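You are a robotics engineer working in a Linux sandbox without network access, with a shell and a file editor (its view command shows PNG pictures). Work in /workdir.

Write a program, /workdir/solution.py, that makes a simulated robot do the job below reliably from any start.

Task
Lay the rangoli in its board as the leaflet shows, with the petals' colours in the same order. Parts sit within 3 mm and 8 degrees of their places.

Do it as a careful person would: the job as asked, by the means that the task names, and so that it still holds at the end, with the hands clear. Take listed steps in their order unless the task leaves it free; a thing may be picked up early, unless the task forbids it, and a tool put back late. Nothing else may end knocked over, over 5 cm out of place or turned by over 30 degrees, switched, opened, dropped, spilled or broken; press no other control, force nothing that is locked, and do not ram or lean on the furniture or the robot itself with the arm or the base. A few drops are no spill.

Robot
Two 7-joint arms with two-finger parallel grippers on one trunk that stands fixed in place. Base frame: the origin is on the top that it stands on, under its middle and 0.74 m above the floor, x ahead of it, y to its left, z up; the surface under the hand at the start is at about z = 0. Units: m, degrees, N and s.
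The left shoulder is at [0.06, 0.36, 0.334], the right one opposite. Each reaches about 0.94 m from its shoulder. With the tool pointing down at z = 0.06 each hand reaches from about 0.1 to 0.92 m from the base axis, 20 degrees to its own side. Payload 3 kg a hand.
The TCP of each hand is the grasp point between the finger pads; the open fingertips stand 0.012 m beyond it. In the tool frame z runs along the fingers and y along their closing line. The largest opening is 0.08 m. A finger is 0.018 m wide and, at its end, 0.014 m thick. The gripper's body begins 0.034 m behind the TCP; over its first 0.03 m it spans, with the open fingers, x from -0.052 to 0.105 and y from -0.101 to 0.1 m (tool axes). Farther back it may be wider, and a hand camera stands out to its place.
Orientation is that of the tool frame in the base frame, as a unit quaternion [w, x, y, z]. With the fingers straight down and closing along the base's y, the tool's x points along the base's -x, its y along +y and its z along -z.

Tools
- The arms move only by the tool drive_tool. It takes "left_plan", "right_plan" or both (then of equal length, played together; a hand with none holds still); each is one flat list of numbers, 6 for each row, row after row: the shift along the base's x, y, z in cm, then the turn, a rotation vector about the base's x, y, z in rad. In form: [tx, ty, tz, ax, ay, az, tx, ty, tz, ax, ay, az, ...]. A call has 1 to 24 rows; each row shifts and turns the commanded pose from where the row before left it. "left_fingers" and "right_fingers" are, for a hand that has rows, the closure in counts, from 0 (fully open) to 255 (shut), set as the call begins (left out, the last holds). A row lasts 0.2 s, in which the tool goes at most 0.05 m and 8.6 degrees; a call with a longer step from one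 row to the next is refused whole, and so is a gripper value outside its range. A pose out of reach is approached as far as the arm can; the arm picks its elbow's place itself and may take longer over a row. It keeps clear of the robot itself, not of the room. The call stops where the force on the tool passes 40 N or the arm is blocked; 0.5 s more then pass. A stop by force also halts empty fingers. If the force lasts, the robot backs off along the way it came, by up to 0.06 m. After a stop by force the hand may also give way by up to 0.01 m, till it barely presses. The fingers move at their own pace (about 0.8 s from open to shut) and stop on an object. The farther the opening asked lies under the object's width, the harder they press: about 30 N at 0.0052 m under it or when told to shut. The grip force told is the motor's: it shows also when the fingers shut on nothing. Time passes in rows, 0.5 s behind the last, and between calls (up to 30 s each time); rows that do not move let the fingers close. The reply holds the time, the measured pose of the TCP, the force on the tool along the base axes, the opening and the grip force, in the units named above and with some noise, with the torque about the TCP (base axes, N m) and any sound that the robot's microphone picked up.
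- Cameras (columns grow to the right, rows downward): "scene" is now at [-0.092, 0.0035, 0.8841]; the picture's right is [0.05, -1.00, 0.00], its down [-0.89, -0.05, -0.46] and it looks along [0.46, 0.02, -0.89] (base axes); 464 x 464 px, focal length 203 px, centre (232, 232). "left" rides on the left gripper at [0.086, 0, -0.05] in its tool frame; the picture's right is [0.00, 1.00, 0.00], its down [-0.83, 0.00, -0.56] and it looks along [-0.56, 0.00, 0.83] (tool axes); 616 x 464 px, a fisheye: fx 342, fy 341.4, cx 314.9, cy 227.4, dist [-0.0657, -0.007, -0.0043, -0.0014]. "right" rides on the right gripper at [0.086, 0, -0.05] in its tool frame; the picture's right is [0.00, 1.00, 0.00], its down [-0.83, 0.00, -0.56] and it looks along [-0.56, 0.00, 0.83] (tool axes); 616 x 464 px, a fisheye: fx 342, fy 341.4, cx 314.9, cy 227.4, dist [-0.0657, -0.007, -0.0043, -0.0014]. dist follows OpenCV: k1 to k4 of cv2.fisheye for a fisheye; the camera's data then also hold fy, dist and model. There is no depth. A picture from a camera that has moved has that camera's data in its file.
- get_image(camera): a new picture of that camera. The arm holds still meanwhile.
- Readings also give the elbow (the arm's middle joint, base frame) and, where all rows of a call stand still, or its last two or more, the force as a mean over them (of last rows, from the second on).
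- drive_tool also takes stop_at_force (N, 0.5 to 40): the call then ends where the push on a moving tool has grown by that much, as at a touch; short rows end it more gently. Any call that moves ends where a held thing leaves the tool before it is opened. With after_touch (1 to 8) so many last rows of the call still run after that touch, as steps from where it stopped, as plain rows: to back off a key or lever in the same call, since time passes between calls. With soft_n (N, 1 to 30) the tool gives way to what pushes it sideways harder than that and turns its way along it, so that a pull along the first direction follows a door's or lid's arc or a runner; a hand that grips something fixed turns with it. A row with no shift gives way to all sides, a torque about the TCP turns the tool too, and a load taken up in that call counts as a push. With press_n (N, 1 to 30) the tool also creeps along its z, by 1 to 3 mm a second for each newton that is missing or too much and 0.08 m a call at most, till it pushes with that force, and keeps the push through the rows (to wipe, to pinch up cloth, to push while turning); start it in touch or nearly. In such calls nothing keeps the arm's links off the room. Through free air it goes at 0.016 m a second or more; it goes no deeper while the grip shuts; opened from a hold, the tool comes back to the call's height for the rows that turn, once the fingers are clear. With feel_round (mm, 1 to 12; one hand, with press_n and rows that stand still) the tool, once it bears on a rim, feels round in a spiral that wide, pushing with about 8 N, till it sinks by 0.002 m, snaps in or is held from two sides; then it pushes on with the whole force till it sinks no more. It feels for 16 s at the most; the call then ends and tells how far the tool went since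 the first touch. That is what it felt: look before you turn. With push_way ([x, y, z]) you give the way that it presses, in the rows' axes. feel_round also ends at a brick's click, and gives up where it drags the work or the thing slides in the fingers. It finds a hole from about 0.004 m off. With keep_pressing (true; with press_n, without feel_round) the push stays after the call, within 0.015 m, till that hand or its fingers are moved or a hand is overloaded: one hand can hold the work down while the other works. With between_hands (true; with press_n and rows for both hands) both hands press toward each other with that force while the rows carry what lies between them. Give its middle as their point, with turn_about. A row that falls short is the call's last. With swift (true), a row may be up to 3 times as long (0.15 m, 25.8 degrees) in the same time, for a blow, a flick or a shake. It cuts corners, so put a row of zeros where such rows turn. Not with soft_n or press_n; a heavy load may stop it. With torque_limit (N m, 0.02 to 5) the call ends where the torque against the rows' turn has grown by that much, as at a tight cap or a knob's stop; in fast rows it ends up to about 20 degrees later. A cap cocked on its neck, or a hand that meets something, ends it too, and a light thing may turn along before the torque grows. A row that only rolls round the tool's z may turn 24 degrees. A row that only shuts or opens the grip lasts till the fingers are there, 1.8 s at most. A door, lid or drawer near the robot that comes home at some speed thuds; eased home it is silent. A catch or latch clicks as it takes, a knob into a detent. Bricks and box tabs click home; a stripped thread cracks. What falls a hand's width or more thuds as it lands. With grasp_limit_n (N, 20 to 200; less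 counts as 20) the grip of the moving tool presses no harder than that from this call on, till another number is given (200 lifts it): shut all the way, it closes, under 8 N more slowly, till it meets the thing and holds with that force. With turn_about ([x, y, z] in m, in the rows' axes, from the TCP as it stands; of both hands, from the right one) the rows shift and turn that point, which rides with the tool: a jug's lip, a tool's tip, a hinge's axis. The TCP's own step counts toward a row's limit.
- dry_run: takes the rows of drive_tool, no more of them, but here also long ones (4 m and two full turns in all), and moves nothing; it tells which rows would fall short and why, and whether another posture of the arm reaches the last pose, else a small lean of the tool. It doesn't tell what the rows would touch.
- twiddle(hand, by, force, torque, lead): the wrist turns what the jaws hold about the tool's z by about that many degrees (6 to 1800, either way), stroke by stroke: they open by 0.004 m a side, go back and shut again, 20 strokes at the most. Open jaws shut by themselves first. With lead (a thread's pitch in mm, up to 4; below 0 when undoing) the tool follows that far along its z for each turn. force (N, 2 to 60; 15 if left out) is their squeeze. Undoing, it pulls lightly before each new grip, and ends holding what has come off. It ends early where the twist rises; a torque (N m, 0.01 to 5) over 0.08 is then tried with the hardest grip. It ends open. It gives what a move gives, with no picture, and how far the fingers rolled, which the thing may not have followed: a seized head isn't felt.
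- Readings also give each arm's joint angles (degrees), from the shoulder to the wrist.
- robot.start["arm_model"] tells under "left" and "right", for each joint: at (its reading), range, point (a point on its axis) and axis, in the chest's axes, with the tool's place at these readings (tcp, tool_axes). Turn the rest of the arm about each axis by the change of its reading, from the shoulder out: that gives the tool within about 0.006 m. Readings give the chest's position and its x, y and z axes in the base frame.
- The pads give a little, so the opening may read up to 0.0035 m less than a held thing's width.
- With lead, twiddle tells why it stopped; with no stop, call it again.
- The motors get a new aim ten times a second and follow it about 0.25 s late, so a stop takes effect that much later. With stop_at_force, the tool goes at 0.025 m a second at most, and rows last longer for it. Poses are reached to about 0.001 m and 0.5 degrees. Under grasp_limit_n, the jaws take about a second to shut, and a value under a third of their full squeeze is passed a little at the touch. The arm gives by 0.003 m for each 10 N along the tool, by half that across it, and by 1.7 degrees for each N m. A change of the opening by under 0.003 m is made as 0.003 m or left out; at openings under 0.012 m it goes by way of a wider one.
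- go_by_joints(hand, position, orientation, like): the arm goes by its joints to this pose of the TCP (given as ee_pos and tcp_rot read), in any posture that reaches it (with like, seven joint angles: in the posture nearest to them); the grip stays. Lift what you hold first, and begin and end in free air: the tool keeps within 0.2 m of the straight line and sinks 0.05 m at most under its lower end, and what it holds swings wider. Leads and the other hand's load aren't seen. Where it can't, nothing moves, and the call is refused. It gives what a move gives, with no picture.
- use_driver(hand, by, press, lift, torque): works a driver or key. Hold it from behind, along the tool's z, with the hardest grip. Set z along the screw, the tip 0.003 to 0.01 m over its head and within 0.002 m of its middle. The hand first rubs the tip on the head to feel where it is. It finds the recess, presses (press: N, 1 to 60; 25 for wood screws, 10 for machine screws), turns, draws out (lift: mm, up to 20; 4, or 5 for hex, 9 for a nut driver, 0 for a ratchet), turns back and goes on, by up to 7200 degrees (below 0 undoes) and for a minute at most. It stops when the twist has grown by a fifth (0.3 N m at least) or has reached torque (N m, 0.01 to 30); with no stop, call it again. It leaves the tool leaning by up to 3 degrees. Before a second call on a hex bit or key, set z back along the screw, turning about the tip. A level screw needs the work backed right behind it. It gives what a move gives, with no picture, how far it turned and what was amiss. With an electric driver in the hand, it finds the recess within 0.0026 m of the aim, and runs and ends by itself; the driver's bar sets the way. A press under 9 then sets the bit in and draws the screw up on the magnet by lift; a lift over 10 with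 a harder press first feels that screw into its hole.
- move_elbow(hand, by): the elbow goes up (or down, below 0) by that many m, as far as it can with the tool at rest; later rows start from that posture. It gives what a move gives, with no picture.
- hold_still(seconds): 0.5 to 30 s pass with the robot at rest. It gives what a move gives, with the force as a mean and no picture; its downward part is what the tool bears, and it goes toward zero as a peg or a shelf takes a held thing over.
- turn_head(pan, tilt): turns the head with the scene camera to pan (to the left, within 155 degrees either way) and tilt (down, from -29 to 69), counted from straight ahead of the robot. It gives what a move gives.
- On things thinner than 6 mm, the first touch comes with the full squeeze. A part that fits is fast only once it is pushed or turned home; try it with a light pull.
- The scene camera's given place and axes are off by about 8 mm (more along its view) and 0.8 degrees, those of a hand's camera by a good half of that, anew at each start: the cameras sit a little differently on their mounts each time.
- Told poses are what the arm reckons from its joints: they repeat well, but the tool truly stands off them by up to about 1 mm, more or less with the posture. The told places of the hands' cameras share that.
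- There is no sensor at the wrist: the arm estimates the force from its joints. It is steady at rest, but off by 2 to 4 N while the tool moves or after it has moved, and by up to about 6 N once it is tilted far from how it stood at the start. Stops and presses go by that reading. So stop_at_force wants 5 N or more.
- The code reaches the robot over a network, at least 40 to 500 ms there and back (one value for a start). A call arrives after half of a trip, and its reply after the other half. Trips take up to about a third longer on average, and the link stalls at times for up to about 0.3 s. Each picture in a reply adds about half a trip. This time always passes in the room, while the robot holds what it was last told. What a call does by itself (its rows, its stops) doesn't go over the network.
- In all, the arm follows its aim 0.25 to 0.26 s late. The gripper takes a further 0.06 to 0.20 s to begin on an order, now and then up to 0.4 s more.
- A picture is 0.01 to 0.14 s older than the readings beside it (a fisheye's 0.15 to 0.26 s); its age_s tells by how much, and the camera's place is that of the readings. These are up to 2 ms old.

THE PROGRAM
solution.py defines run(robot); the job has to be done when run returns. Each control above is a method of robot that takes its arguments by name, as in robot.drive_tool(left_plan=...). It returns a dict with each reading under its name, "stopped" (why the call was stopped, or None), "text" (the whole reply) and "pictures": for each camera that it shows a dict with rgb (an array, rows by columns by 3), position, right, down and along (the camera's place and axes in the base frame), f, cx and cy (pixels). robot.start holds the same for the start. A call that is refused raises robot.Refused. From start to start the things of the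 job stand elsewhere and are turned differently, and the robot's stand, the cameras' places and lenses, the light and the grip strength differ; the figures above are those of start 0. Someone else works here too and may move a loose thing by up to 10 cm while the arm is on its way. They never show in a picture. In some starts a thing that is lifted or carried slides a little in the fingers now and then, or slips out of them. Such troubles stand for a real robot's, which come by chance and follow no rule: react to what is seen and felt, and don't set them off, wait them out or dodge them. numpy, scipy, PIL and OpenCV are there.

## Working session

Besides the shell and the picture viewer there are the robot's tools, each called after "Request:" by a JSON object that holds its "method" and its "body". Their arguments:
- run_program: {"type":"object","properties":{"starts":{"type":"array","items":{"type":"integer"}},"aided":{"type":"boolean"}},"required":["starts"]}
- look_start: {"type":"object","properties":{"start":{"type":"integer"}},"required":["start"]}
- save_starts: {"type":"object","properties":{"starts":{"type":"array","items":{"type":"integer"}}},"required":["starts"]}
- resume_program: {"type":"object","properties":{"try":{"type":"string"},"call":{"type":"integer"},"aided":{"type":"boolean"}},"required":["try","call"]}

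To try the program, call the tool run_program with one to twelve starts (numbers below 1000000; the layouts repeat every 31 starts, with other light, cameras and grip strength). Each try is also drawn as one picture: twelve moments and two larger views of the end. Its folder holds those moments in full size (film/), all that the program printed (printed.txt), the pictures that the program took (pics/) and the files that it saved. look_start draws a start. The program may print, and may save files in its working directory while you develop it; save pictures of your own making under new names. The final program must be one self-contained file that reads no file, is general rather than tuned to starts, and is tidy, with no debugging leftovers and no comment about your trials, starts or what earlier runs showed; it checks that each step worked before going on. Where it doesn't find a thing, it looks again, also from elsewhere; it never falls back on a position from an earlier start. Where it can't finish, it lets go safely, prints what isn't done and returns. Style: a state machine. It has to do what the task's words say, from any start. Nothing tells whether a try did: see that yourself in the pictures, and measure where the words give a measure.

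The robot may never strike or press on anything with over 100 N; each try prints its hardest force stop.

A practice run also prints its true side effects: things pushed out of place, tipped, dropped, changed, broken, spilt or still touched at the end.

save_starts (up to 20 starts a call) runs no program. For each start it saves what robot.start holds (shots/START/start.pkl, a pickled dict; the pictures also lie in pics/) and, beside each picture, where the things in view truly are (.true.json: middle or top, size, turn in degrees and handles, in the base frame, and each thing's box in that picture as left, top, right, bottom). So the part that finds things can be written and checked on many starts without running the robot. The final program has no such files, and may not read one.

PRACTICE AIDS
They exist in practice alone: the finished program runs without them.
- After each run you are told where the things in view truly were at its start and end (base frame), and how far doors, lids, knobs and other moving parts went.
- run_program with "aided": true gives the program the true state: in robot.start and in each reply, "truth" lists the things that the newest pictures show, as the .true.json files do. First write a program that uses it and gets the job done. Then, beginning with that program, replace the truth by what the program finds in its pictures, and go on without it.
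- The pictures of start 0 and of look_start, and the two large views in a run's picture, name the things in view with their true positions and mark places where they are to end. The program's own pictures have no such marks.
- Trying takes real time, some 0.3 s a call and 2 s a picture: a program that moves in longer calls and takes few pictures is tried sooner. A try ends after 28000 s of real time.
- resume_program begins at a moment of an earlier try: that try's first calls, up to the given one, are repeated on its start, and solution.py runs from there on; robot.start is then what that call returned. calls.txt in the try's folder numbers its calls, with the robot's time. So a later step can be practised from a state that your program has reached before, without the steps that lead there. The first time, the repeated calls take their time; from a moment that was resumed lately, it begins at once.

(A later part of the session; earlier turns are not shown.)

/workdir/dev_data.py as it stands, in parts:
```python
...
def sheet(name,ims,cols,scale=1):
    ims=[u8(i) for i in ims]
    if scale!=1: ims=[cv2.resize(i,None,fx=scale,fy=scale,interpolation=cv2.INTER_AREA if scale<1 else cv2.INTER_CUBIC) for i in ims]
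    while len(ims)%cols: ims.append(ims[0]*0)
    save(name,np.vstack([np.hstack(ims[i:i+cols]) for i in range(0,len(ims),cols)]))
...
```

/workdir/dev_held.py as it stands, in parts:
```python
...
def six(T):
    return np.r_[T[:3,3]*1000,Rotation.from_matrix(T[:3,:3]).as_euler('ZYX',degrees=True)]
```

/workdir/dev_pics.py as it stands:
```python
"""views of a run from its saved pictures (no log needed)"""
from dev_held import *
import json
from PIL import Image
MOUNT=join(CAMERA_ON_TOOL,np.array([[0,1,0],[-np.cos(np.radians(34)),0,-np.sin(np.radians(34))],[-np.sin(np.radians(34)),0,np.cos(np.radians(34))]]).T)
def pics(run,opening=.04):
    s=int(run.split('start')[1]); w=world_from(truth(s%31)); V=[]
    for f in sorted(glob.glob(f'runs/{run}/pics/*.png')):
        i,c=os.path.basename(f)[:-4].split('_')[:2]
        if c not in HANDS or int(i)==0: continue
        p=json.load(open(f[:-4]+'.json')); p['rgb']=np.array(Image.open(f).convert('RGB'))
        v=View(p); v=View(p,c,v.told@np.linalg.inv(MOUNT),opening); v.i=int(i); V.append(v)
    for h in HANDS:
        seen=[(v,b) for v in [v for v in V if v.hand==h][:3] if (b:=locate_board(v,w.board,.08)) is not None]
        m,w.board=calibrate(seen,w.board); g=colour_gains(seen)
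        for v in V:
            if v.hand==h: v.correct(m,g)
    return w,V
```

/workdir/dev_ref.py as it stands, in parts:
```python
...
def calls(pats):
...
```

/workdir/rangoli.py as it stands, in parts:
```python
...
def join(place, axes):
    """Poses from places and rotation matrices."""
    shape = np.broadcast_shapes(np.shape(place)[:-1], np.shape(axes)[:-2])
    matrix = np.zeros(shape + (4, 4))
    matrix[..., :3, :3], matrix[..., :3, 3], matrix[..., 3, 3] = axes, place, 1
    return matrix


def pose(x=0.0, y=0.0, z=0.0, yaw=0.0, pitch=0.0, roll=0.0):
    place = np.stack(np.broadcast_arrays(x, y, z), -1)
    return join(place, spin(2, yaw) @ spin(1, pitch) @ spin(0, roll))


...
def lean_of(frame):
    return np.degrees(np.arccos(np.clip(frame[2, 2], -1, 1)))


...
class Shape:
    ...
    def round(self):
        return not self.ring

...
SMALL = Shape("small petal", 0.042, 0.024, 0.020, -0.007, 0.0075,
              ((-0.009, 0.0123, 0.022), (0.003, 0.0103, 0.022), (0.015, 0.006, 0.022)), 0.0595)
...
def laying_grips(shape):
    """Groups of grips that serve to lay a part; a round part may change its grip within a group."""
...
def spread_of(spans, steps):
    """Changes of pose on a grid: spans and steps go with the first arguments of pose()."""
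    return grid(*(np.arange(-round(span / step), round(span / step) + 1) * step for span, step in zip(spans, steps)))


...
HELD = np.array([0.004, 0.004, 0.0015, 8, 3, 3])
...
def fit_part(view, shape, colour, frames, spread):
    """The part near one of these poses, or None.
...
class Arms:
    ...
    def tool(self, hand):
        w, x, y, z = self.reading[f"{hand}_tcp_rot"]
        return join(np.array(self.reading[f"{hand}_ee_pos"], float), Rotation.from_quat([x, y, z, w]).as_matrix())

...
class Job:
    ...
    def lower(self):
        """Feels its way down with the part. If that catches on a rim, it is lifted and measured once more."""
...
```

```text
truly, at the end (base frame, m): rangoli board middle [0.362, -0.149, 0.012], turned 90.0 degrees; small yellow petal middle [0.311, -0.119, 0.027], turned 150.0 degrees; small green petal middle [0.413, -0.179, 0.027], turned -30.0 degrees; small yellow petal middle [0.362, -0.209, 0.027], turned -90.0 degrees; small green petal middle [0.362, -0.09, 0.027], turned 90.0 degrees; small yellow petal middle [0.413, -0.12, 0.027], turned 30.0 degrees; small green petal middle [0.312, -0.179, 0.027], turned -150.0 degrees; large pink petal middle [0.415, -0.242, 0.027], turned -60.0 degrees; large orange petal middle [0.256, -0.15, 0.027], turned -180.0 degrees; large blue petal middle [0.309, -0.241, 0.027], turned -121.0 degrees; large pink petal middle [0.309, -0.058, 0.027], turned 120.0 degrees; large orange petal middle [0.467, -0.15, 0.027], turned 0.0 degrees; large blue petal middle [0.415, -0.058, 0.027], turned 60.0 degrees; lamp dish middle [0.362, -0.15, 0.027], turned 135.0 degrees; tea light middle [0.362, -0.15, 0.048], turned -105.0 degrees
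The leaflet's petals, anticlockwise: green, yellow, green, yellow, green, yellow, orange, blue, pink, orange, blue, pink
To be laid: red lamp dish, white tea light, green small petal, green small petal, green small petal, yellow small petal, yellow small petal, yellow small petal, blue large petal, pink large petal, pink large petal, orange large petal, blue large petal, orange large petal
Laid: the red lamp dish in the middle
Laid: the white tea light in the middle
Laid: the green small petal at 120 degrees
Laid: the yellow small petal at 60 degrees
Laid: the green small petal at 0 degrees
Laid: the yellow small petal at 180 degrees
Laid: the yellow small petal at -60 degrees
The green small petal has been set aside for a better grip
Laid: the green small petal at -120 degrees
Laid: the pink large petal at 150 degrees
Laid: the blue large petal at 90 degrees
Laid: the pink large petal at -30 degrees
The orange large petal is not where it was
Laid: the orange large petal at 30 degrees
Laid: the orange large petal at -150 degrees
Laid: the blue large petal at -90 degrees
The rangoli is laid

start 66: the program ran to its end; ended at 626 s after 401 calls; force stops 0; side effects: none; picture: runs/027_start66/film.png
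truly, at the start (base frame, m): rangoli board middle [0.324, -0.114, 0.012], turned -89.0 degrees; small yellow petal middle [0.327, -0.374, 0.01], turned -133.0 degrees; small green petal middle [0.473, -0.467, 0.01], turned 128.0 degrees; small yellow petal middle [0.237, -0.435, 0.01], turned -9.0 degrees; small yellow petal middle [0.363, -0.313, 0.01], turned -160.0 degrees; small green petal middle [0.417, -0.403, 0.01], turned 32.0 degrees; large pink petal middle [0.356, 0.105, 0.01], turned -40.0 degrees; large orange petal middle [0.269, 0.169, 0.01], turned 121.0 degrees; large blue petal middle [0.161, 0.148, 0.01], turned 50.0 degrees; large pink petal middle [0.464, 0.319, 0.01], turned 161.0 degrees; large orange petal middle [0.244, 0.281, 0.01], turned -149.0 degrees; large blue petal middle [0.545, 0.2, 0.01], turned -34.0 degrees; lamp dish middle [0.46, -0.334, 0.01], turned -99.0 degrees; tea light middle [0.123, -0.25, 0.017], turned -113.0 degrees; leaflet middle [0.626, -0.137, 0.133], turned -90.0 degrees; notebook middle [0.61, -0.64, 0.007], turned -107.0 degrees
truly, at the end (base frame, m): rangoli board middle [0.324, -0.114, 0.012], turned -89.0 degrees; small yellow petal middle [0.374, -0.083, 0.027], turned 31.0 degrees; small green petal middle [0.376, -0.142, 0.027], turned -29.0 degrees; small yellow petal middle [0.273, -0.086, 0.027], turned 151.0 degrees; small green petal middle [0.273, -0.144, 0.027], turned -148.0 degrees; small yellow petal middle [0.325, -0.173, 0.027], turned -89.0 degrees; small green petal middle [0.323, -0.055, 0.027], turned 92.0 degrees; large pink petal middle [0.27, -0.024, 0.027], turned 121.0 degrees; large orange petal middle [0.43, -0.112, 0.027], turned 1.0 degrees; large blue petal middle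 [0.375, -0.022, 0.027], turned 61.0 degrees; large pink petal middle [0.379, -0.205, 0.027], turned -59.0 degrees; large orange petal middle [0.219, -0.116, 0.027], turned -179.0 degrees; large blue petal middle [0.273, -0.206, 0.027], turned -119.0 degrees; lamp dish middle [0.324, -0.114, 0.027], turned 93.0 degrees; tea light middle [0.324, -0.114, 0.048], turned 97.0 degrees
The leaflet's petals, anticlockwise: green, yellow, green, yellow, green, yellow, orange, blue, pink, orange, blue, pink
To be laid: red lamp dish, white tea light, green small petal, green small petal, green small petal, yellow small petal, yellow small petal, yellow small petal, orange large petal, blue large petal, blue large petal, pink large petal, orange large petal, pink large petal
Laid: the red lamp dish in the middle
The white tea light has to be taken in another way
The white tea light has been set aside for a better grip
Laid: the white tea light in the middle
Laid: the yellow small petal at -60 degrees
Laid: the yellow small petal at 60 degrees
The green small petal has slid in the fingers
The green small petal has been set aside for a better grip
Laid: the green small petal at 0 degrees
Laid: the green small petal at 120 degrees
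The green small petal has been set aside for a better grip
Laid: the green small petal at -120 degrees
The yellow small petal has been set aside for a better grip
Laid: the yellow small petal at 180 degrees
Laid: the blue large petal at 90 degrees
Laid: the orange large petal at 30 degrees
Laid: the pink large petal at 150 degrees
Laid: the blue large petal at -90 degrees
The pink large petal has slipped out of the fingers
Laid: the pink large petal at -30 degrees
Laid: the orange large petal at -150 degrees
The rangoli is laid

start 67: the program ran to its end; ended at 530 s after 298 calls; force stops 0; side effects: none; picture: runs/027_start67/film.png
truly, at the start (base frame, m): rangoli board middle [0.365, -0.25, 0.012], turned -90.0 degrees; small yellow petal middle [0.376, -0.68, 0.01], turned -167.0 degrees; small green petal middle [0.399, -0.479, 0.01], turned 97.0 degrees; small yellow petal middle [0.366, -0.549, 0.01], turned -65.0 degrees; small green petal middle [0.116, -0.621, 0.01], turned 30.0 degrees; small yellow petal middle [0.302, -0.503, 0.01], turned 154.0 degrees; small green petal middle [0.191, -0.623, 0.01], turned -3.0 degrees; large pink petal middle [0.294, 0.11, 0.01], turned 171.0 degrees; large orange petal middle [0.273, -0.032, 0.01], turned 65.0 degrees; large blue petal middle [0.154, 0.025, 0.01], turned -139.0 degrees; large pink petal middle [0.576, 0.078, 0.01], turned -96.0 degrees; large orange petal middle [0.439, 0.134, 0.01], turned 153.0 degrees; large blue petal middle [0.369, -0.004, 0.01], turned -43.0 degrees; lamp dish middle [0.446, -0.607, 0.01], turned -68.0 degrees; tea light middle [0.613, -0.49, 0.017], turned 147.0 degrees; leaflet middle [0.681, -0.204, 0.133], turned -88.0 degrees
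truly, at the end (base frame, m): rangoli board middle [0.365, -0.25, 0.012], turned -90.0 degrees; small yellow petal middle [0.416, -0.221, 0.027], turned 30.0 degrees; small green petal middle [0.364, -0.192, 0.027], turned 90.0 degrees; small yellow petal middle [0.365, -0.31, 0.027], turned -90.0 degrees; small green petal middle [0.314, -0.28, 0.027], turned -150.0 degrees; small yellow petal middle [0.314, -0.221, 0.027], turned 150.0 degrees; small green petal middle [0.417, -0.28, 0.027], turned -30.0 degrees; large pink petal middle [0.417, -0.342, 0.027], turned -60.0 degrees; large orange petal middle [0.471, -0.25, 0.027], turned 0.0 degrees; large blue petal middle [0.312, -0.341, 0.027], turned -120.0 degrees; large pink petal middle [0.312, -0.16, 0.027], turned 120.0 degrees; large orange petal middle [0.26, -0.251, 0.027], turned 180.0 degrees; large blue petal middle [0.418, -0.159, 0.027], turned 60.0 degrees; lamp dish middle [0.364, -0.25, 0.027], turned -32.0 degrees; tea light middle [0.364, -0.25, 0.048], turned 141.0 degrees
The leaflet's petals, anticlockwise: green, yellow, green, yellow, green, yellow, orange, blue, pink, orange, blue, pink
To be laid: red lamp dish, white tea light, green small petal, green small petal, green small petal, yellow small petal, yellow small petal, yellow small petal, orange large petal, blue large petal, blue large petal, pink large petal, orange large petal, pink large petal
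Laid: the red lamp dish in the middle
Laid: the white tea light in the middle
Laid: the yellow small petal at 60 degrees
Laid: the green small petal at 120 degrees
The green small petal has caught on something
The green small petal has slid in the fingers
The green small petal has been set aside for a better grip
Laid: the green small petal at 0 degrees
Laid: the yellow small petal at 180 degrees
Laid: the yellow small petal at -60 degrees
Laid: the green small petal at -120 degrees
Laid: the orange large petal at 30 degrees
Laid: the blue large petal at 90 degrees
Laid: the pink large petal at 150 degrees
Laid: the orange large petal at -150 degrees
Laid: the blue large petal at -90 degrees
Laid: the pink large petal at -30 degrees
The rangoli is laid
```

```bash
cd /workdir && cat > dev_score.py <<'EOF'
import sys,numpy as np
# line: start bx by byaw | 6 small (y g y g y g) | 6 large (p o b p o b) as x y yaw in mm | dish x y | light x y
for line in open(sys.argv[1]):
    v=[float(x) for x in line.replace('|',' ').split()]; s,b,by=int(v[0]),np.array(v[1:3]),v[3]
    P=np.reshape(v[4:40],(12,3)); R=np.reshape(v[40:],(2,2)); errs=[];angs=[];k=[]
    for i,(x,y,a) in enumerate(P):
        ring,first=(59.5,0) if i<6 else (105.5,30)
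        n=round((a-by-first)/60); t=by+first+60*n; k.append(n%6)
        errs.append(np.linalg.norm([x,y]-b-ring*np.array([np.cos(np.radians(t)),np.sin(np.radians(t))]))); angs.append(abs(a-t))
    errs+=list(np.linalg.norm(R-b,axis=1))
    small=''.join(c for _,c in sorted(zip(k[:6],'ygygyg'))); large=''.join(c for _,c in sorted(zip(k[6:],'pobpob')))
    ok=len(set(k[:6]))==6==len(set(k[6:])) and small in 'ygygygy' and large in 'obpobpob'
    print(s,'worst %.1f mm %.0f deg'%(max(errs),max(angs)),small,large,'OK' if ok and max(errs)<3 and max(angs)<8 else 'BAD')
EOF
cat > /tmp/r27.txt <<'EOF'
55 366 -30 -86 | 370 -89 -87 419 -56 -26 415 4 34 362 29 93 313 -4 153 317 -63 -146 | 308 58 124 472 -23 3 319 -124 -116 425 -118 -56 261 -37 -176 413 65 64 | 366 -30 366 -31
56 329 249 88 | 279 280 148 277 221 -152 327 189 -92 378 217 -32 380 277 28 331 308 88 | 279 341 118 435 245 -3 385 337 58 377 155 -62 222 253 178 272 158 -122 | 329 248 329 248
57 375 -134 -91 | 325 -104 149 377 -76 89 428 -106 29 325 -163 -151 374 -194 -91 426 -165 -31 | 426 -227 -61 481 -137 -1 321 -224 -121 325 -42 119 271 -133 179 430 -45 59 | 376 -134 376 -135
59 345 -88 -102 | 401 -69 18 288 -107 -162 301 -49 139 388 -127 -42 332 -145 -101 356 -30 79 | 311 13 109 449 -110 -11 415 -9 49 378 -188 -72 242 -67 169 275 -166 -131 | 345 -87 345 -86
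60 324 -100 9 | 303 -156 -112 266 -109 -172 382 -90 9 345 -45 69 287 -54 129 360 -147 -51 | 308 3 98 226 -62 159 242 -166 -142 340 -204 -81 423 -139 -21 406 -35 39 | 324 -100 324 -100
61 389 -153 -88 | 439 -122 32 386 -95 93 391 -212 -87 339 -185 -148 337 -126 152 441 -180 -27 | 332 -64 122 283 -158 -177 340 -246 -118 444 -242 -58 495 -149 2 438 -59 62 | 388 -154 388 -154
62 365 -65 -95 | 360 -124 -95 413 -99 -35 317 -31 145 312 -91 -155 419 -40 25 370 -6 85 | 410 -161 -65 259 -57 175 425 22 55 320 30 115 469 -74 -4 305 -151 -125 | 365 -65 365 -66
63 313 280 -174 | 371 285 5 255 274 -174 289 226 -115 348 231 -54 279 328 126 338 334 66 | 323 174 -84 410 236 -25 399 340 36 303 385 95 217 323 156 227 218 -144 | 313 279 313 280
64 364 -71 -85 | 412 -37 35 315 -105 -145 310 -46 155 358 -13 95 370 -130 -85 417 -95 -24 | 303 15 125 468 -62 5 408 25 65 425 -157 -55 258 -81 -174 319 -167 -115 | 364 -71 363 -71
65 362 -149 90 | 311 -119 150 413 -179 -30 362 -209 -90 362 -90 90 413 -120 30 312 -179 -150 | 415 -242 -60 256 -150 -180 309 -241 -121 309 -58 120 467 -150 0 415 -58 60 | 362 -150 362 -150
66 324 -114 -89 | 374 -83 31 376 -142 -29 273 -86 151 273 -144 -148 325 -173 -89 323 -55 92 | 270 -24 121 430 -112 1 375 -22 61 379 -205 -59 219 -116 -179 273 -206 -119 | 324 -114 324 -114
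67 365 -250 -90 | 416 -221 30 364 -192 90 365 -310 -90 314 -280 -150 314 -221 150 417 -280 -30 | 417 -342 -60 471 -250 0 312 -341 -120 312 -160 120 260 -251 180 418 -159 60 | 364 -250 364 -250
EOF
python dev_score.py /tmp/r27.txt; cat > /tmp/t2.py <<'EOF'
import sys; sys.path.insert(0,'/workdir')
from dev_pics import *
ims=[]
for run in('027_start59','027_start67'):
    C=open(f'runs/{run}/calls.txt').read().splitlines()
    print(run,[c[:110] for c in C if 'stop' in c.lower() and 'force' in c.lower()][:3])
print(open('runs/027_start67/calls.txt').read().splitlines()[118:135])
EOF
OMP_NUM_THREADS=1 python /tmp/t2.py | cut -c1-1500
```

```text
55 worst 1.1 mm 1 deg ygygyg pobpob OK
56 worst 1.9 mm 1 deg gygygy pobpob OK
57 worst 2.0 mm 0 deg ygygyg pobpob OK
59 worst 2.0 mm 1 deg ygygyg pobpob OK
60 worst 1.6 mm 1 deg ygygyg bpobpo OK
61 worst 1.7 mm 1 deg ygygyg pobpob OK
62 worst 1.5 mm 1 deg ygygyg pobpob OK
63 worst 2.1 mm 1 deg gygygy bpobpo OK
64 worst 1.5 mm 1 deg ygygyg pobpob OK
65 worst 1.7 mm 1 deg gygygy pobpob OK
66 worst 1.3 mm 1 deg ygygyg pobpob OK
67 worst 1.8 mm 0 deg ygygyg pobpob OK
027_start59 []
027_start67 []
['119 226.0 s dry_run', '120 229.5 s drive_tool', '121 231.1 s drive_tool', '122 232.3 s drive_tool', '123 234.8 s go_by_joints', '124 235.3 s get_image', '125 235.7 s dry_run', '126 236.9 s drive_tool', '127 240.0 s drive_tool', '128 241.1 s hold_still', '129 242.6 s drive_tool', '130 243.1 s get_image', '131 244.4 s hold_still', '132 246.1 s go_by_joints', '133 246.2 s dry_run', '134 247.4 s drive_tool', '135 250.9 s drive_tool']
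```

View /workdir/runs/027_start60/film.png

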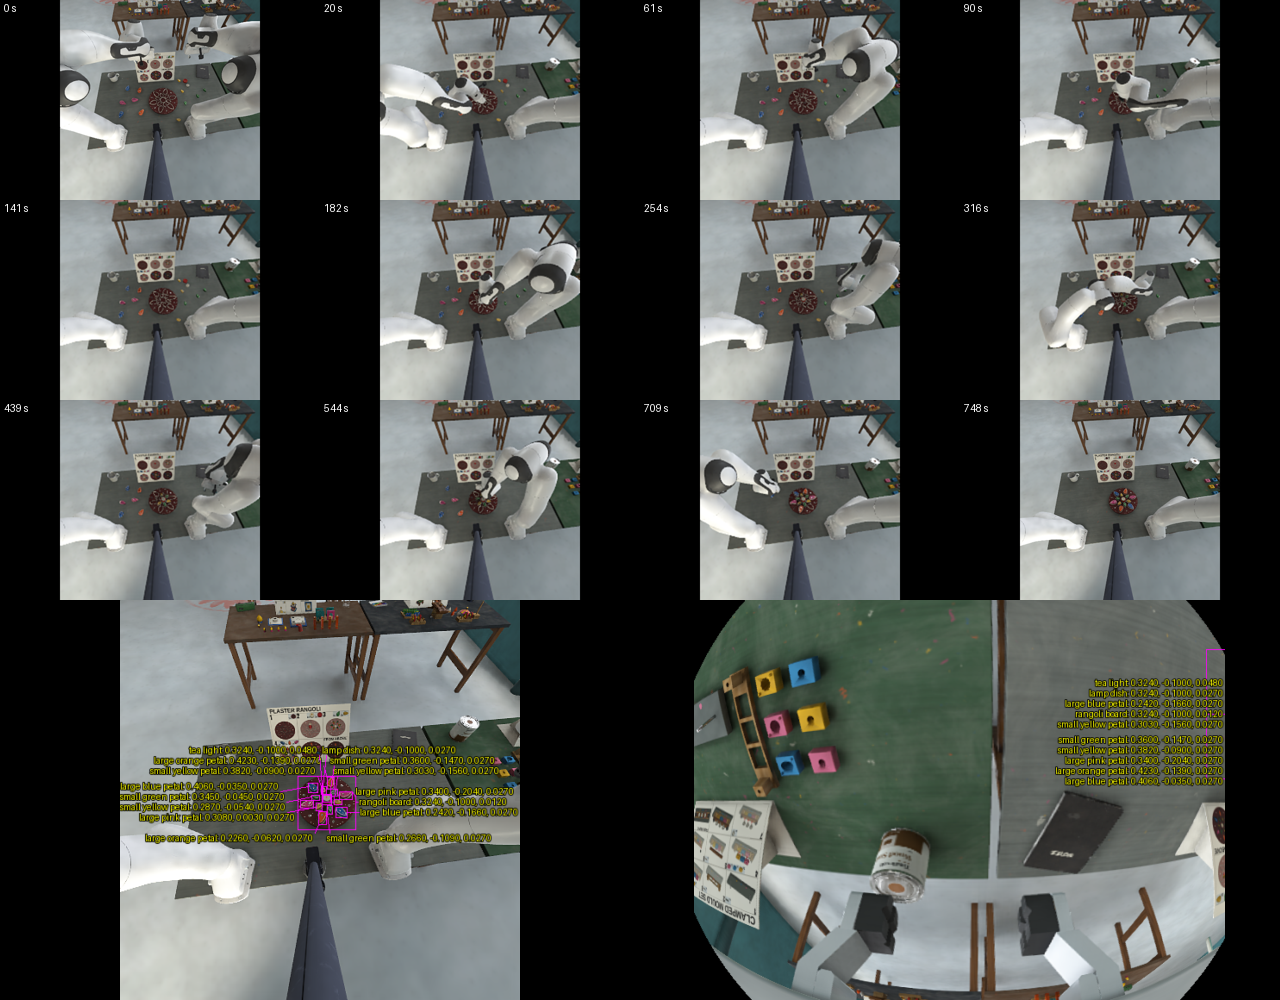

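```bash
cd /workdir && cat > /tmp/t2.py <<'EOF'
import sys; sys.path.insert(0,'/workdir')
from dev_pics import *
ims=[]
for run in('027_start67','027_start59'):
    C=[l.split()[-1] for l in open(f'runs/{run}/calls.txt').read().splitlines()]
    N=[int(l.split()[0]) for l in open(f'runs/{run}/calls.txt').read().splitlines()]
    for k in range(len(C)-7):
        if C[k:k+7]==['get_image','dry_run','drive_tool','drive_tool','hold_still','drive_tool','get_image']:
            print(run,N[k],N[k+6])
            for n in (N[k],N[k+6]):
                im=np.array(Image.open(glob.glob(f'runs/{run}/pics/{n:03d}_*.png')[0]).convert('RGB'))
                ims.append(im[90:430,200:430])
sheet('catch.png',ims,6,1.0)
EOF
OMP_NUM_THREADS=1 python /tmp/t2.py
```

```text
027_start67 124 130Traceback (most recent call last):
  File "/tmp/t2.py", line 11, in <module>
    im=np.array(Image.open(glob.glob(f'runs/{run}/pics/{n:03d}_*.png')[0]).convert('RGB'))
                           ~~~~~~~~~~~~~~~~~~~~~~~~~~~~~~~~~~~~~~~~~~~^^^
IndexError: list index out of range
```

View /workdir/pics/catch.png

```text
The path /workdir/pics/catch.png does not exist. Please provide a valid path.
```

```bash
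cd /workdir && ls runs/027_start67/pics/*.png | sed 's/.*\///' | tr '\n' ' '; echo; grep get_image runs/027_start67/calls.txt | cut -d' ' -f1 | tr '\n' ' '; cat > /tmp/t2.py <<'EOF'
import sys; sys.path.insert(0,'/workdir')
from dev_pics import *
ims=[]
for run in('027_start67','027_start59'):
    C=[l.split()[-1] for l in open(f'runs/{run}/calls.txt').read().splitlines() if l[0].isdigit()]
    F=sorted(f for f in glob.glob(f'runs/{run}/pics/*.png') if '/000_' not in f); G=[k for k,c in enumerate(C) if c=='get_image']
    print(len(F),len(G)); P=dict(zip(G,F))
    for k in G:
        if k in P and C[k+1:k+7]==['dry_run','drive_tool','drive_tool','hold_still','drive_tool','get_image']:
            print(run,P[k],P.get(k+6))
            ims+=[np.array(Image.open(P[n]).convert('RGB'))[150:430,215:415] for n in (k,k+6)]
sheet('catch.png',ims,6,1.2)
EOF
OMP_NUM_THREADS=1 python /tmp/t2.py
```

```text
000_left.png 000_right.png 000_scene.png 007_scene.png 012_left.png 014_left.png 017_left.png 019_left.png 026_right.png 028_right.png 031_right.png 033_right.png 036_right.png 038_right.png 041_right.png 044_right.png 047_right.png 050_right.png 052_right.png 055_right.png 059_right.png 064_left.png 067_left.png 070_left.png 075_right.png 082_right.png 089_right.png 093_right.png 103_right.png 109_right.png 113_right.png 120_right.png 127_right.png 129_right.png 136_right.png 143_right.png 145_right.png 152_right.png 158_right.png 167_right.png 170_right.png 176_right.png 183_right.png 185_right.png 192_right.png 198_right.png 200_right.png 208_right.png 214_right.png 218_right.png 224_right.png 231_right.png 234_right.png 241_right.png 247_right.png 249_right.png 256_right.png 262_right.png 268_left.png 275_left.png 282_left.png 284_left.png 290_left.png 296_left.png 299_left.png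 305_left.png 311_left.png 314_left.png 321_left.png 327_left.png 334_right.png 336_right.png 338_right.png 
6 10 12 14 16 21 23 25 27 29 31 33 35 37 39 41 43 46 50 52 54 58 64 70 73 81 87 90 96 102 104 110 116 118 124 130 138 140 146 152 154 160 166 168 175 181 184 190 196 199 205 211 213 219 225 230 237 243 245 251 257 259 265 271 274 280 286 292 294 296 70 70
027_start67 runs/027_start67/pics/152_right.png runs/027_start67/pics/158_right.png
83 83
027_start59 runs/027_start59/pics/311_left.png runs/027_start59/pics/317_left.png
027_start59 runs/027_start59/pics/334_left.png runs/027_start59/pics/340_left.png
```

View /workdir/pics/catch.png

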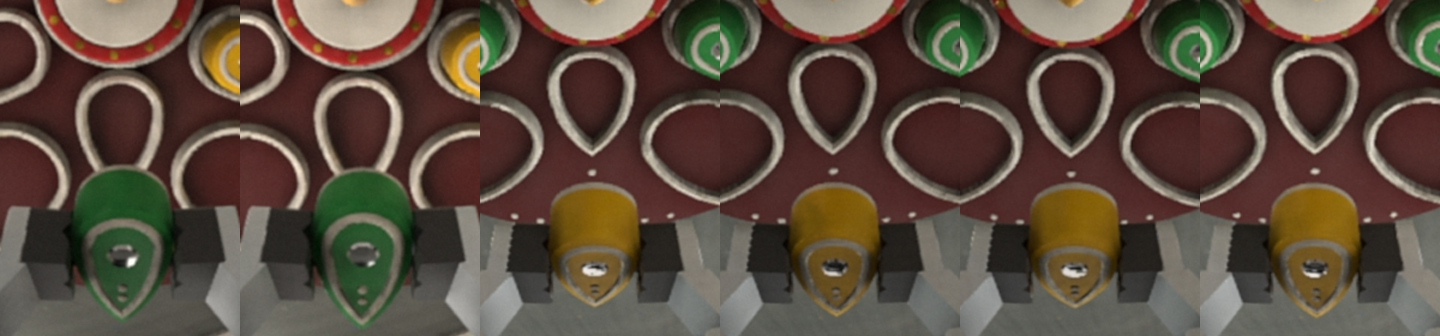

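```bash
cd /workdir && cat > /tmp/t3.py <<'EOF'
import sys; sys.path.insert(0,'/workdir')
from dev_pics import *
np.set_printoptions(precision=1,suppress=True)
for run,col,ids in(('027_start67','green',(152,158)),('027_start59','yellow',(311,317,334,340))):
    w,V=pics(run,.024)
    for v in V:
        if v.i in ids:
            best=None
            for g in sum(laying_grips(SMALL),[]):
                e=v.tool@np.linalg.inv(g.on_part)
                if lean_of(e)<5:
                    p=fit_part(v,SMALL,col,v.tool@pose(*spread_of((.003,0,.003,0,8),(.003,.003,.003,6,8)).T)@np.linalg.inv(v.tool)@e,HELD)
                    if p and (not best or p.sureness>best[0]): best=p.sureness,six(np.linalg.inv(e)@p.frame),round(180-lean_of(v.tool))
            print(run,v.i,best)
EOF
OMP_NUM_THREADS=1 python /tmp/t3.py
```

```text
027_start67 152 (np.float64(0.9824561403508771), array([ 0.6, -0.4, -1.8, -0.3, -1.1, -0.9]), 15)
027_start67 158 (np.float64(0.9838709677419355), array([ 1.6, -0.4,  0.1, -0.7, -7.5, -0.4]), 15)
027_start59 311 (np.float64(1.0), array([ 1.1,  0.2, -1.4,  0.1,  0.8, -0.2]), 1)
027_start59 317 (np.float64(0.8823529411764706), array([ 2.5,  0.3,  0.6,  0.5, -8.1, -0.2]), 0)
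027_start59 334 (np.float64(1.0), array([ 0.9,  0.2, -0.8, -0. ,  0.4, -0. ]), 0)
027_start59 340 (np.float64(1.0), array([ 2.9,  0.3,  0.3,  1.2, -7.8, -0.5]), 0)
```

Request:
{"method": "run_program", "body": {"starts": [68,69,70,71,72,73,89,106,110,111,115,116]}}

```text
start 68: the program ran to its end; ended at 565 s after 311 calls; force stops 0; side effects: none; picture: runs/028_start68/film.png
truly, at the start (base frame, m): rangoli board middle [0.355, -0.022, 0.012], turned 90.0 degrees; small green petal middle [0.456, -0.236, 0.01], turned 12.0 degrees; small yellow petal middle [0.363, -0.447, 0.01], turned 37.0 degrees; small green petal middle [0.457, -0.462, 0.01], turned 147.0 degrees; small yellow petal middle [0.305, -0.337, 0.01], turned 117.0 degrees; small green petal middle [0.519, -0.259, 0.01], turned 21.0 degrees; large pink petal middle [0.389, 0.391, 0.01], turned 128.0 degrees; large orange petal middle [0.409, 0.259, 0.01], turned -108.0 degrees; large blue petal middle [0.295, 0.38, 0.01], turned -115.0 degrees; large pink petal middle [0.545, 0.269, 0.01], turned 2.0 degrees; large orange petal middle [0.188, 0.242, 0.01], turned -164.0 degrees; large blue petal middle [0.331, 0.219, 0.01], turned 101.0 degrees; lamp dish middle [0.436, -0.333, 0.01], turned -57.0 degrees; tea light middle [0.149, -0.207, 0.017], turned -96.0 degrees; leaflet middle [0.669, -0.153, 0.133], turned -92.0 degrees; enamel mug middle [0.68, 0.47, 0.04], turned -78.0 degrees
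truly, at the end (base frame, m): rangoli board middle [0.355, -0.022, 0.012], turned 90.0 degrees; small yellow petal middle [0.355, -0.082, 0.027], turned -90.0 degrees; small green petal middle [0.406, -0.051, 0.027], turned -29.0 degrees; small yellow petal middle [0.305, 0.007, 0.027], turned 150.0 degrees; small green petal middle [0.355, 0.037, 0.027], turned 90.0 degrees; small yellow petal middle [0.406, 0.007, 0.027], turned 30.0 degrees; small green petal middle [0.304, -0.052, 0.027], turned -150.0 degrees; large pink petal middle [0.409, -0.114, 0.027], turned -60.0 degrees; large orange petal middle [0.461, -0.021, 0.027], turned 0.0 degrees; large blue petal middle [0.303, -0.114, 0.027], turned -120.0 degrees; large pink petal middle [0.301, 0.069, 0.027], turned 120.0 degrees; large orange petal middle [0.25, -0.023, 0.027], turned -180.0 degrees; large blue petal middle [0.407, 0.069, 0.027], turned 60.0 degrees; lamp dish middle [0.355, -0.022, 0.027], turned -50.0 degrees; tea light middle [0.355, -0.023, 0.048], turned -61.0 degrees; blue mould cover middle [0.285, -1.07, 0.011], turned -90.0 degrees
The leaflet's petals, anticlockwise: green, yellow, green, yellow, green, yellow, orange, blue, pink, orange, blue, pink
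To be laid: green small petal, green small petal, red lamp dish, white tea light, green small petal, yellow small petal, yellow small petal, yellow small petal, pink large petal, orange large petal, orange large petal, blue large petal, blue large petal, pink large petal
Laid: the red lamp dish in the middle
Laid: the white tea light in the middle
Laid: the green small petal at 0 degrees
The yellow small petal is not where it was
The yellow small petal is not where it was
Laid: the yellow small petal at 60 degrees
Laid: the green small petal at -120 degrees
Laid: the green small petal at 120 degrees
Laid: the yellow small petal at 180 degrees
The yellow small petal has been set aside for a better grip
Laid: the yellow small petal at -60 degrees
Laid: the blue large petal at 90 degrees
Laid: the orange large petal at 30 degrees
Laid: the pink large petal at 150 degrees
Laid: the blue large petal at -90 degrees
Laid: the pink large petal at -30 degrees
Laid: the orange large petal at -150 degrees
The rangoli is laid

start 69: the program ran to its end; ended at 618 s after 335 calls; force stops 0; side effects: none; picture: runs/028_start69/film.png
truly, at the start (base frame, m): rangoli board middle [0.403, -0.16, 0.012], turned -89.0 degrees; small yellow petal middle [0.149, -0.514, 0.01], turned -130.0 degrees; small green petal middle [0.466, -0.443, 0.01], turned -150.0 degrees; small yellow petal middle [0.275, -0.588, 0.01], turned -7.0 degrees; small green petal middle [0.399, -0.449, 0.01], turned -147.0 degrees; small yellow petal middle [0.233, -0.369, 0.01], turned 22.0 degrees; small green petal middle [0.636, -0.43, 0.01], turned 31.0 degrees; large pink petal middle [0.293, 0.167, 0.01], turned -179.0 degrees; large orange petal middle [0.405, 0.066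, 0.01], turned -159.0 degrees; large blue petal middle [0.071, 0.116, 0.01], turned -169.0 degrees; large pink petal middle [0.11, 0.04, 0.01], turned 0.0 degrees; large orange petal middle [0.404, 0.162, 0.01], turned 179.0 degrees; large blue petal middle [0.225, 0.333, 0.01], turned -136.0 degrees; lamp dish middle [0.287, -0.48, 0.01], turned 142.0 degrees; tea light middle [0.412, -0.38, 0.017], turned 46.0 degrees; leaflet middle [0.685, -0.139, 0.133], turned -90.0 degrees
truly, at the end (base frame, m): rangoli board middle [0.403, -0.16, 0.012], turned -89.0 degrees; small yellow petal middle [0.403, -0.22, 0.027], turned -89.0 degrees; small green petal middle [0.455, -0.189, 0.027], turned -29.0 degrees; small yellow petal middle [0.454, -0.13, 0.027], turned 31.0 degrees; small green petal middle [0.352, -0.191, 0.027], turned -149.0 degrees; small yellow petal middle [0.352, -0.131, 0.027], turned 151.0 degrees; small green petal middle [0.401, -0.101, 0.027], turned 91.0 degrees; large pink petal middle [0.35, -0.069, 0.027], turned 120.0 degrees; large orange petal middle [0.508, -0.16, 0.027], turned 1.0 degrees; large blue petal middle [0.351, -0.252, 0.027], turned -119.0 degrees; large pink petal middle [0.457, -0.251, 0.027], turned -59.0 degrees; large orange petal middle [0.297, -0.162, 0.027], turned -180.0 degrees; large blue petal middle [0.455, -0.069, 0.027], turned 60.0 degrees; lamp dish middle [0.403, -0.161, 0.027], turned 65.0 degrees; tea light middle [0.404, -0.161, 0.048], turned 80.0 degrees
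The leaflet's petals, anticlockwise: green, yellow, green, yellow, green, yellow, orange, blue, pink, orange, blue, pink
To be laid: green small petal, red lamp dish, green small petal, green small petal, yellow small petal, yellow small petal, yellow small petal, orange large petal, white tea light, blue large petal, pink large petal, pink large petal, orange large petal, blue large petal
Laid: the red lamp dish in the middle
Laid: the white tea light in the middle
Laid: the green small petal at 0 degrees
Laid: the green small petal at 120 degrees
Laid: the green small petal at -120 degrees
Laid: the yellow small petal at 60 degrees
Laid: the yellow small petal at 180 degrees
The yellow small petal has been set aside for a better grip
Laid: the yellow small petal at -60 degrees
Laid: the pink large petal at 150 degrees
Laid: the orange large petal at 30 degrees
Laid: the orange large petal at -150 degrees
Laid: the blue large petal at -90 degrees
Laid: the blue large petal at 90 degrees
The pink large petal has been set aside for a better grip
Laid: the pink large petal at -30 degrees
The rangoli is laid

start 70: the program ran to its end; ended at 681 s after 435 calls; force stops 0; side effects: none; picture: runs/028_start70/film.png
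truly, at the start (base frame, m): rangoli board middle [0.231, -0.142, 0.012], turned 3.0 degrees; small yellow petal middle [0.45, -0.302, 0.01], turned -135.0 degrees; small yellow petal middle [0.392, -0.35, 0.01], turned 104.0 degrees; small green petal middle [0.225, -0.403, 0.01], turned -115.0 degrees; small yellow petal middle [0.276, -0.492, 0.01], turned -67.0 degrees; small green petal middle [0.517, -0.444, 0.01], turned 152.0 degrees; large pink petal middle [0.264, 0.243, 0.01], turned 120.0 degrees; large orange petal middle [0.128, 0.109, 0.01], turned 120.0 degrees; large blue petal middle [0.194, 0.265, 0.01], turned 91.0 degrees; large pink petal middle [0.425, 0.055, 0.01], turned 4.0 degrees; large orange petal middle [0.473, 0.139, 0.01], turned -84.0 degrees; large blue petal middle [0.277, 0.139, 0.01], turned -95.0 degrees; lamp dish middle [0.394, -0.576, 0.01], turned 80.0 degrees; tea light middle [0.287, -0.358, 0.017], turned -69.0 degrees; leaflet middle [0.633, -0.099, 0.133], turned -91.0 degrees; notebook middle [0.61, -0.64, 0.007], turned -107.0 degrees
truly, at the end (base frame, m): rangoli board middle [0.231, -0.142, 0.012], turned 3.0 degrees; small yellow petal middle [0.203, -0.194, 0.027], turned -117.0 degrees; small green petal middle [0.263, -0.191, 0.027], turned -57.0 degrees; small yellow petal middle [0.289, -0.139, 0.027], turned 2.0 degrees; small green petal middle [0.172, -0.144, 0.027], turned -177.0 degrees; small yellow petal middle [0.198, -0.092, 0.027], turned 123.0 degrees; small green petal middle [0.258, -0.089, 0.027], turned 63.0 degrees; large pink petal middle [0.225, -0.037, 0.027], turned 93.0 degrees; large orange petal middle [0.137, -0.093, 0.027], turned 153.0 degrees; large blue petal middle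 [0.142, -0.199, 0.027], turned -148.0 degrees; large pink petal middle [0.236, -0.247, 0.027], turned -88.0 degrees; large orange petal middle [0.325, -0.19, 0.027], turned -27.0 degrees; large blue petal middle [0.32, -0.085, 0.027], turned 33.0 degrees; lamp dish middle [0.23, -0.142, 0.027], turned 108.0 degrees; tea light middle [0.23, -0.142, 0.048], turned -66.0 degrees
The leaflet's petals, anticlockwise: green, yellow, green, yellow, green, yellow, orange, blue, pink, orange, blue, pink
To be laid: green small petal, yellow small petal, yellow small petal, pink large petal, red lamp dish, green small petal, green small petal, yellow small petal, white tea light, blue large petal, pink large petal, orange large petal, orange large petal, blue large petal
There is no way to bring the red lamp dish to its place
The red lamp dish has been set aside for a better grip
Laid: the red lamp dish in the middle
Laid: the white tea light in the middle
Laid: the yellow small petal at -60 degrees
Laid: the yellow small petal at 60 degrees
Laid: the green small petal at 120 degrees
The yellow small petal has been set aside for a better grip
Laid: the yellow small petal at 180 degrees
The green small petal has been set aside for a better grip
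Laid: the green small petal at -120 degrees
The green small petal has been set aside for a better grip
Laid: the green small petal at 0 degrees
Laid: the pink large petal at -30 degrees
Laid: the orange large petal at 30 degrees
Laid: the blue large petal at 90 degrees
Laid: the pink large petal at 150 degrees
The orange large petal has to be taken in another way
Laid: the orange large petal at -150 degrees
The blue large petal has been set aside for a better grip
Laid: the blue large petal at -90 degrees
The rangoli is laid

start 71: the program ran to its end; ended at 701 s after 347 calls; force stops 0; side effects: none; picture: runs/028_start71/film.png
truly, at the start (base frame, m): rangoli board middle [0.365, -0.25, 0.012], turned -90.0 degrees; small yellow petal middle [0.277, -0.476, 0.01], turned -134.0 degrees; small green petal middle [0.166, -0.205, 0.01], turned 157.0 degrees; small yellow petal middle [0.527, -0.529, 0.01], turned -60.0 degrees; small green petal middle [0.34, -0.598, 0.01], turned 21.0 degrees; small yellow petal middle [0.106, -0.539, 0.01], turned -88.0 degrees; small green petal middle [0.456, -0.536, 0.01], turned -41.0 degrees; large pink petal middle [0.117, -0.048, 0.01], turned -127.0 degrees; large orange petal middle [0.315, -0.047, 0.01], turned 152.0 degrees; large blue petal middle [0.369, 0.063, 0.01], turned -106.0 degrees; large pink petal middle [0.523, 0.13, 0.01], turned -140.0 degrees; large orange petal middle [0.305, 0.131, 0.01], turned 86.0 degrees; large blue petal middle [0.479, 0.008, 0.01], turned 71.0 degrees; lamp dish middle [0.386, -0.742, 0.01], turned 14.0 degrees; tea light middle [0.38, -0.516, 0.017], turned -158.0 degrees; leaflet middle [0.667, -0.179, 0.133], turned -87.0 degrees
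truly, at the end (base frame, m): rangoli board middle [0.365, -0.25, 0.012], turned -90.0 degrees; small yellow petal middle [0.365, -0.31, 0.027], turned -90.0 degrees; small green petal middle [0.148, -0.283, 0.01], turned 163.0 degrees; small yellow petal middle [0.416, -0.221, 0.027], turned 31.0 degrees; small green petal middle [0.416, -0.279, 0.027], turned -30.0 degrees; small yellow petal middle [0.313, -0.221, 0.027], turned 151.0 degrees; small green petal middle [0.365, -0.192, 0.027], turned 92.0 degrees; large pink petal middle [0.117, -0.048, 0.01], turned -127.0 degrees; large orange petal middle [0.315, -0.047, 0.01], turned 152.0 degrees; large blue petal middle [0.369, 0.063, 0.01], turned -106.0 degrees; large pink petal middle [0.523, 0.13, 0.01], turned -140.0 degrees; large orange petal middle [0.305, 0.131, 0.01], turned 86.0 degrees; large blue petal middle [0.479, 0.008, 0.01], turned 71.0 degrees; lamp dish middle [0.365, -0.25, 0.027], turned 59.0 degrees; tea light middle [0.365, -0.25, 0.048], turned -156.0 degrees
The leaflet's petals, anticlockwise: green, yellow, green, yellow, green, yellow, orange, blue, pink, orange, blue, pink
To be laid: green small petal, yellow small petal, red lamp dish, white tea light, green small petal, yellow small petal, yellow small petal, green small petal, blue large petal, blue large petal, pink large petal, orange large petal, orange large petal, pink large petal
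Laid: the red lamp dish in the middle
Laid: the white tea light in the middle
Laid: the yellow small petal at 60 degrees
Laid: the green small petal at 120 degrees
Laid: the green small petal at 0 degrees
Laid: the yellow small petal at -60 degrees
The green small petal is not where it was
The yellow small petal has been set aside for a better grip
Laid: the yellow small petal at 180 degrees
To be laid: blue large petal, blue large petal, pink large petal, orange large petal, pink large petal, orange large petal, green small petal
To be laid: blue large petal, blue large petal, pink large petal, orange large petal, pink large petal, orange large petal, green small petal
To be laid: blue large petal, blue large petal, pink large petal, green small petal, orange large petal, orange large petal, pink large petal
To be laid: blue large petal, blue large petal, pink large petal, green small petal, orange large petal, pink large petal, orange large petal
Giving up: a part is missing or out of reach
Not laid: green small petal at -120 degrees, orange large petal at 30 degrees, blue large petal at 90 degrees, pink large petal at 150 degrees, orange large petal at -150 degrees, blue large petal at -90 degrees, pink large petal at -30 degrees

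start 72: the program ran to its end; ended at 528 s after 314 calls; force stops 0; side effects: none; picture: runs/028_start72/film.png
truly, at the start (base frame, m): rangoli board middle [0.373, -0.157, 0.012], turned -89.0 degrees; small yellow petal middle [0.176, -0.167, 0.01], turned 77.0 degrees; small green petal middle [0.5, -0.542, 0.01], turned 122.0 degrees; small yellow petal middle [0.388, -0.428, 0.01], turned 142.0 degrees; small green petal middle [0.126, -0.557, 0.01], turned -71.0 degrees; small yellow petal middle [0.578, -0.475, 0.01], turned -38.0 degrees; small green petal middle [0.417, -0.482, 0.01], turned -2.0 degrees; large pink petal middle [0.341, 0.339, 0.01], turned -20.0 degrees; large orange petal middle [0.453, 0.066, 0.01], turned 46.0 degrees; large blue petal middle [0.224, 0.247, 0.01], turned -15.0 degrees; large pink petal middle [0.527, 0.247, 0.01], turned 89.0 degrees; large orange petal middle [0.355, 0.089, 0.01], turned 170.0 degrees; large blue petal middle [0.155, 0.07, 0.01], turned -130.0 degrees; lamp dish middle [0.225, -0.396, 0.01], turned -40.0 degrees; tea light middle [0.546, -0.372, 0.017], turned 98.0 degrees; leaflet middle [0.649, -0.103, 0.133], turned -89.0 degrees
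truly, at the end (base frame, m): rangoli board middle [0.373, -0.157, 0.012], turned -89.0 degrees; small yellow petal middle [0.322, -0.129, 0.027], turned 151.0 degrees; small green petal middle [0.425, -0.187, 0.027], turned -29.0 degrees; small yellow petal middle [0.373, -0.216, 0.027], turned -89.0 degrees; small green petal middle [0.322, -0.187, 0.027], turned -149.0 degrees; small yellow petal middle [0.424, -0.127, 0.027], turned 31.0 degrees; small green petal middle [0.372, -0.098, 0.027], turned 90.0 degrees; large pink petal middle [0.426, -0.248, 0.027], turned -60.0 degrees; large orange petal middle [0.478, -0.157, 0.027], turned 1.0 degrees; large blue petal middle [0.321, -0.249, 0.027], turned -120.0 degrees; large pink petal middle [0.319, -0.067, 0.027], turned 120.0 degrees; large orange petal middle [0.268, -0.158, 0.027], turned -180.0 degrees; large blue petal middle [0.425, -0.065, 0.027], turned 60.0 degrees; lamp dish middle [0.373, -0.158, 0.027], turned -122.0 degrees; tea light middle [0.373, -0.158, 0.048], turned 132.0 degrees
The leaflet's petals, anticlockwise: green, yellow, green, yellow, green, yellow, orange, blue, pink, orange, blue, pink
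To be laid: white tea light, green small petal, green small petal, yellow small petal, red lamp dish, green small petal, yellow small petal, yellow small petal, orange large petal, blue large petal, orange large petal, pink large petal, pink large petal, blue large petal
Laid: the red lamp dish in the middle
Laid: the white tea light in the middle
Laid: the yellow small petal at 60 degrees
Laid: the green small petal at 0 degrees
Laid: the green small petal at 120 degrees
Laid: the yellow small petal at 180 degrees
Laid: the yellow small petal at -60 degrees
The green small petal has been set aside for a better grip
Laid: the green small petal at -120 degrees
Laid: the orange large petal at 30 degrees
Laid: the orange large petal at -150 degrees
Laid: the pink large petal at 150 degrees
Laid: the blue large petal at 90 degrees
Laid: the pink large petal at -30 degrees
Laid: the blue large petal at -90 degrees
The rangoli is laid

start 73: the program ran to its end; ended at 554 s after 359 calls; force stops 0; side effects: none; picture: runs/028_start73/film.png
truly, at the start (base frame, m): rangoli board middle [0.385, -0.065, 0.012], turned -88.0 degrees; small yellow petal middle [0.098, -0.243, 0.01], turned -162.0 degrees; small green petal middle [0.265, -0.37, 0.01], turned 21.0 degrees; small yellow petal middle [0.62, -0.325, 0.01], turned -106.0 degrees; small green petal middle [0.431, -0.434, 0.01], turned -61.0 degrees; small yellow petal middle [0.344, -0.31, 0.01], turned -119.0 degrees; small green petal middle [0.267, -0.273, 0.01], turned 138.0 degrees; large pink petal middle [0.515, 0.2, 0.01], turned -46.0 degrees; large orange petal middle [0.288, 0.354, 0.01], turned -76.0 degrees; large blue petal middle [0.289, 0.235, 0.01], turned 64.0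 degrees; large pink petal middle [0.206, 0.304, 0.01], turned -133.0 degrees; large orange petal middle [0.192, 0.163, 0.01], turned -177.0 degrees; large blue petal middle [0.117, 0.006, 0.01], turned 85.0 degrees; lamp dish middle [0.459, -0.304, 0.01], turned 99.0 degrees; tea light middle [0.436, -0.506, 0.017], turned 39.0 degrees; leaflet middle [0.674, -0.046, 0.133], turned -88.0 degrees
truly, at the end (base frame, m): rangoli board middle [0.385, -0.065, 0.012], turned -88.0 degrees; small yellow petal middle [0.333, -0.038, 0.027], turned 152.0 degrees; small green petal middle [0.383, -0.006, 0.027], turned 92.0 degrees; small yellow petal middle [0.435, -0.033, 0.027], turned 32.0 degrees; small green petal middle [0.438, -0.093, 0.027], turned -28.0 degrees; small yellow petal middle [0.388, -0.124, 0.027], turned -88.0 degrees; small green petal middle [0.336, -0.097, 0.027], turned -148.0 degrees; large pink petal middle [0.442, -0.154, 0.027], turned -58.0 degrees; large orange petal middle [0.279, -0.07, 0.027], turned -177.0 degrees; large blue petal middle [0.435, 0.028, 0.027], turned 63.0 degrees; large pink petal middle [0.329, 0.024, 0.027], turned 122.0 degrees; large orange petal middle [0.491, -0.061, 0.027], turned 3.0 degrees; large blue petal middle [0.337, -0.158, 0.027], turned -117.0 degrees; lamp dish middle [0.386, -0.065, 0.027], turned 100.0 degrees; tea light middle [0.386, -0.065, 0.048], turned 107.0 degrees; blue mould cover middle [0.285, -1.07, 0.011], turned -90.0 degrees
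The leaflet's petals, anticlockwise: green, yellow, green, yellow, green, yellow, orange, blue, pink, orange, blue, pink
To be laid: yellow small petal, red lamp dish, white tea light, green small petal, green small petal, yellow small petal, yellow small petal, blue large petal, green small petal, orange large petal, pink large petal, orange large petal, blue large petal, pink large petal
Laid: the red lamp dish in the middle
Laid: the white tea light in the middle
Laid: the yellow small petal at 60 degrees
Laid: the green small petal at 0 degrees
Laid: the green small petal at -120 degrees
Laid: the yellow small petal at -60 degrees
Laid: the green small petal at 120 degrees
The fingers have not got hold of the yellow small petal
The fingers have not got hold of the yellow small petal
The yellow small petal has caught on something
The yellow small petal has been set aside for a better grip
Laid: the yellow small petal at 180 degrees
Laid: the pink large petal at -30 degrees
Laid: the blue large petal at 90 degrees
Laid: the orange large petal at 30 degrees
Laid: the orange large petal at -150 degrees
The pink large petal has been set aside for a better grip
Laid: the pink large petal at 150 degrees
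The blue large petal has been set aside for a better grip
Laid: the blue large petal at -90 degrees
The rangoli is laid

start 89: the program ran to its end; ended at 587 s after 351 calls; force stops 0; side effects: none; picture: runs/028_start89/film.png
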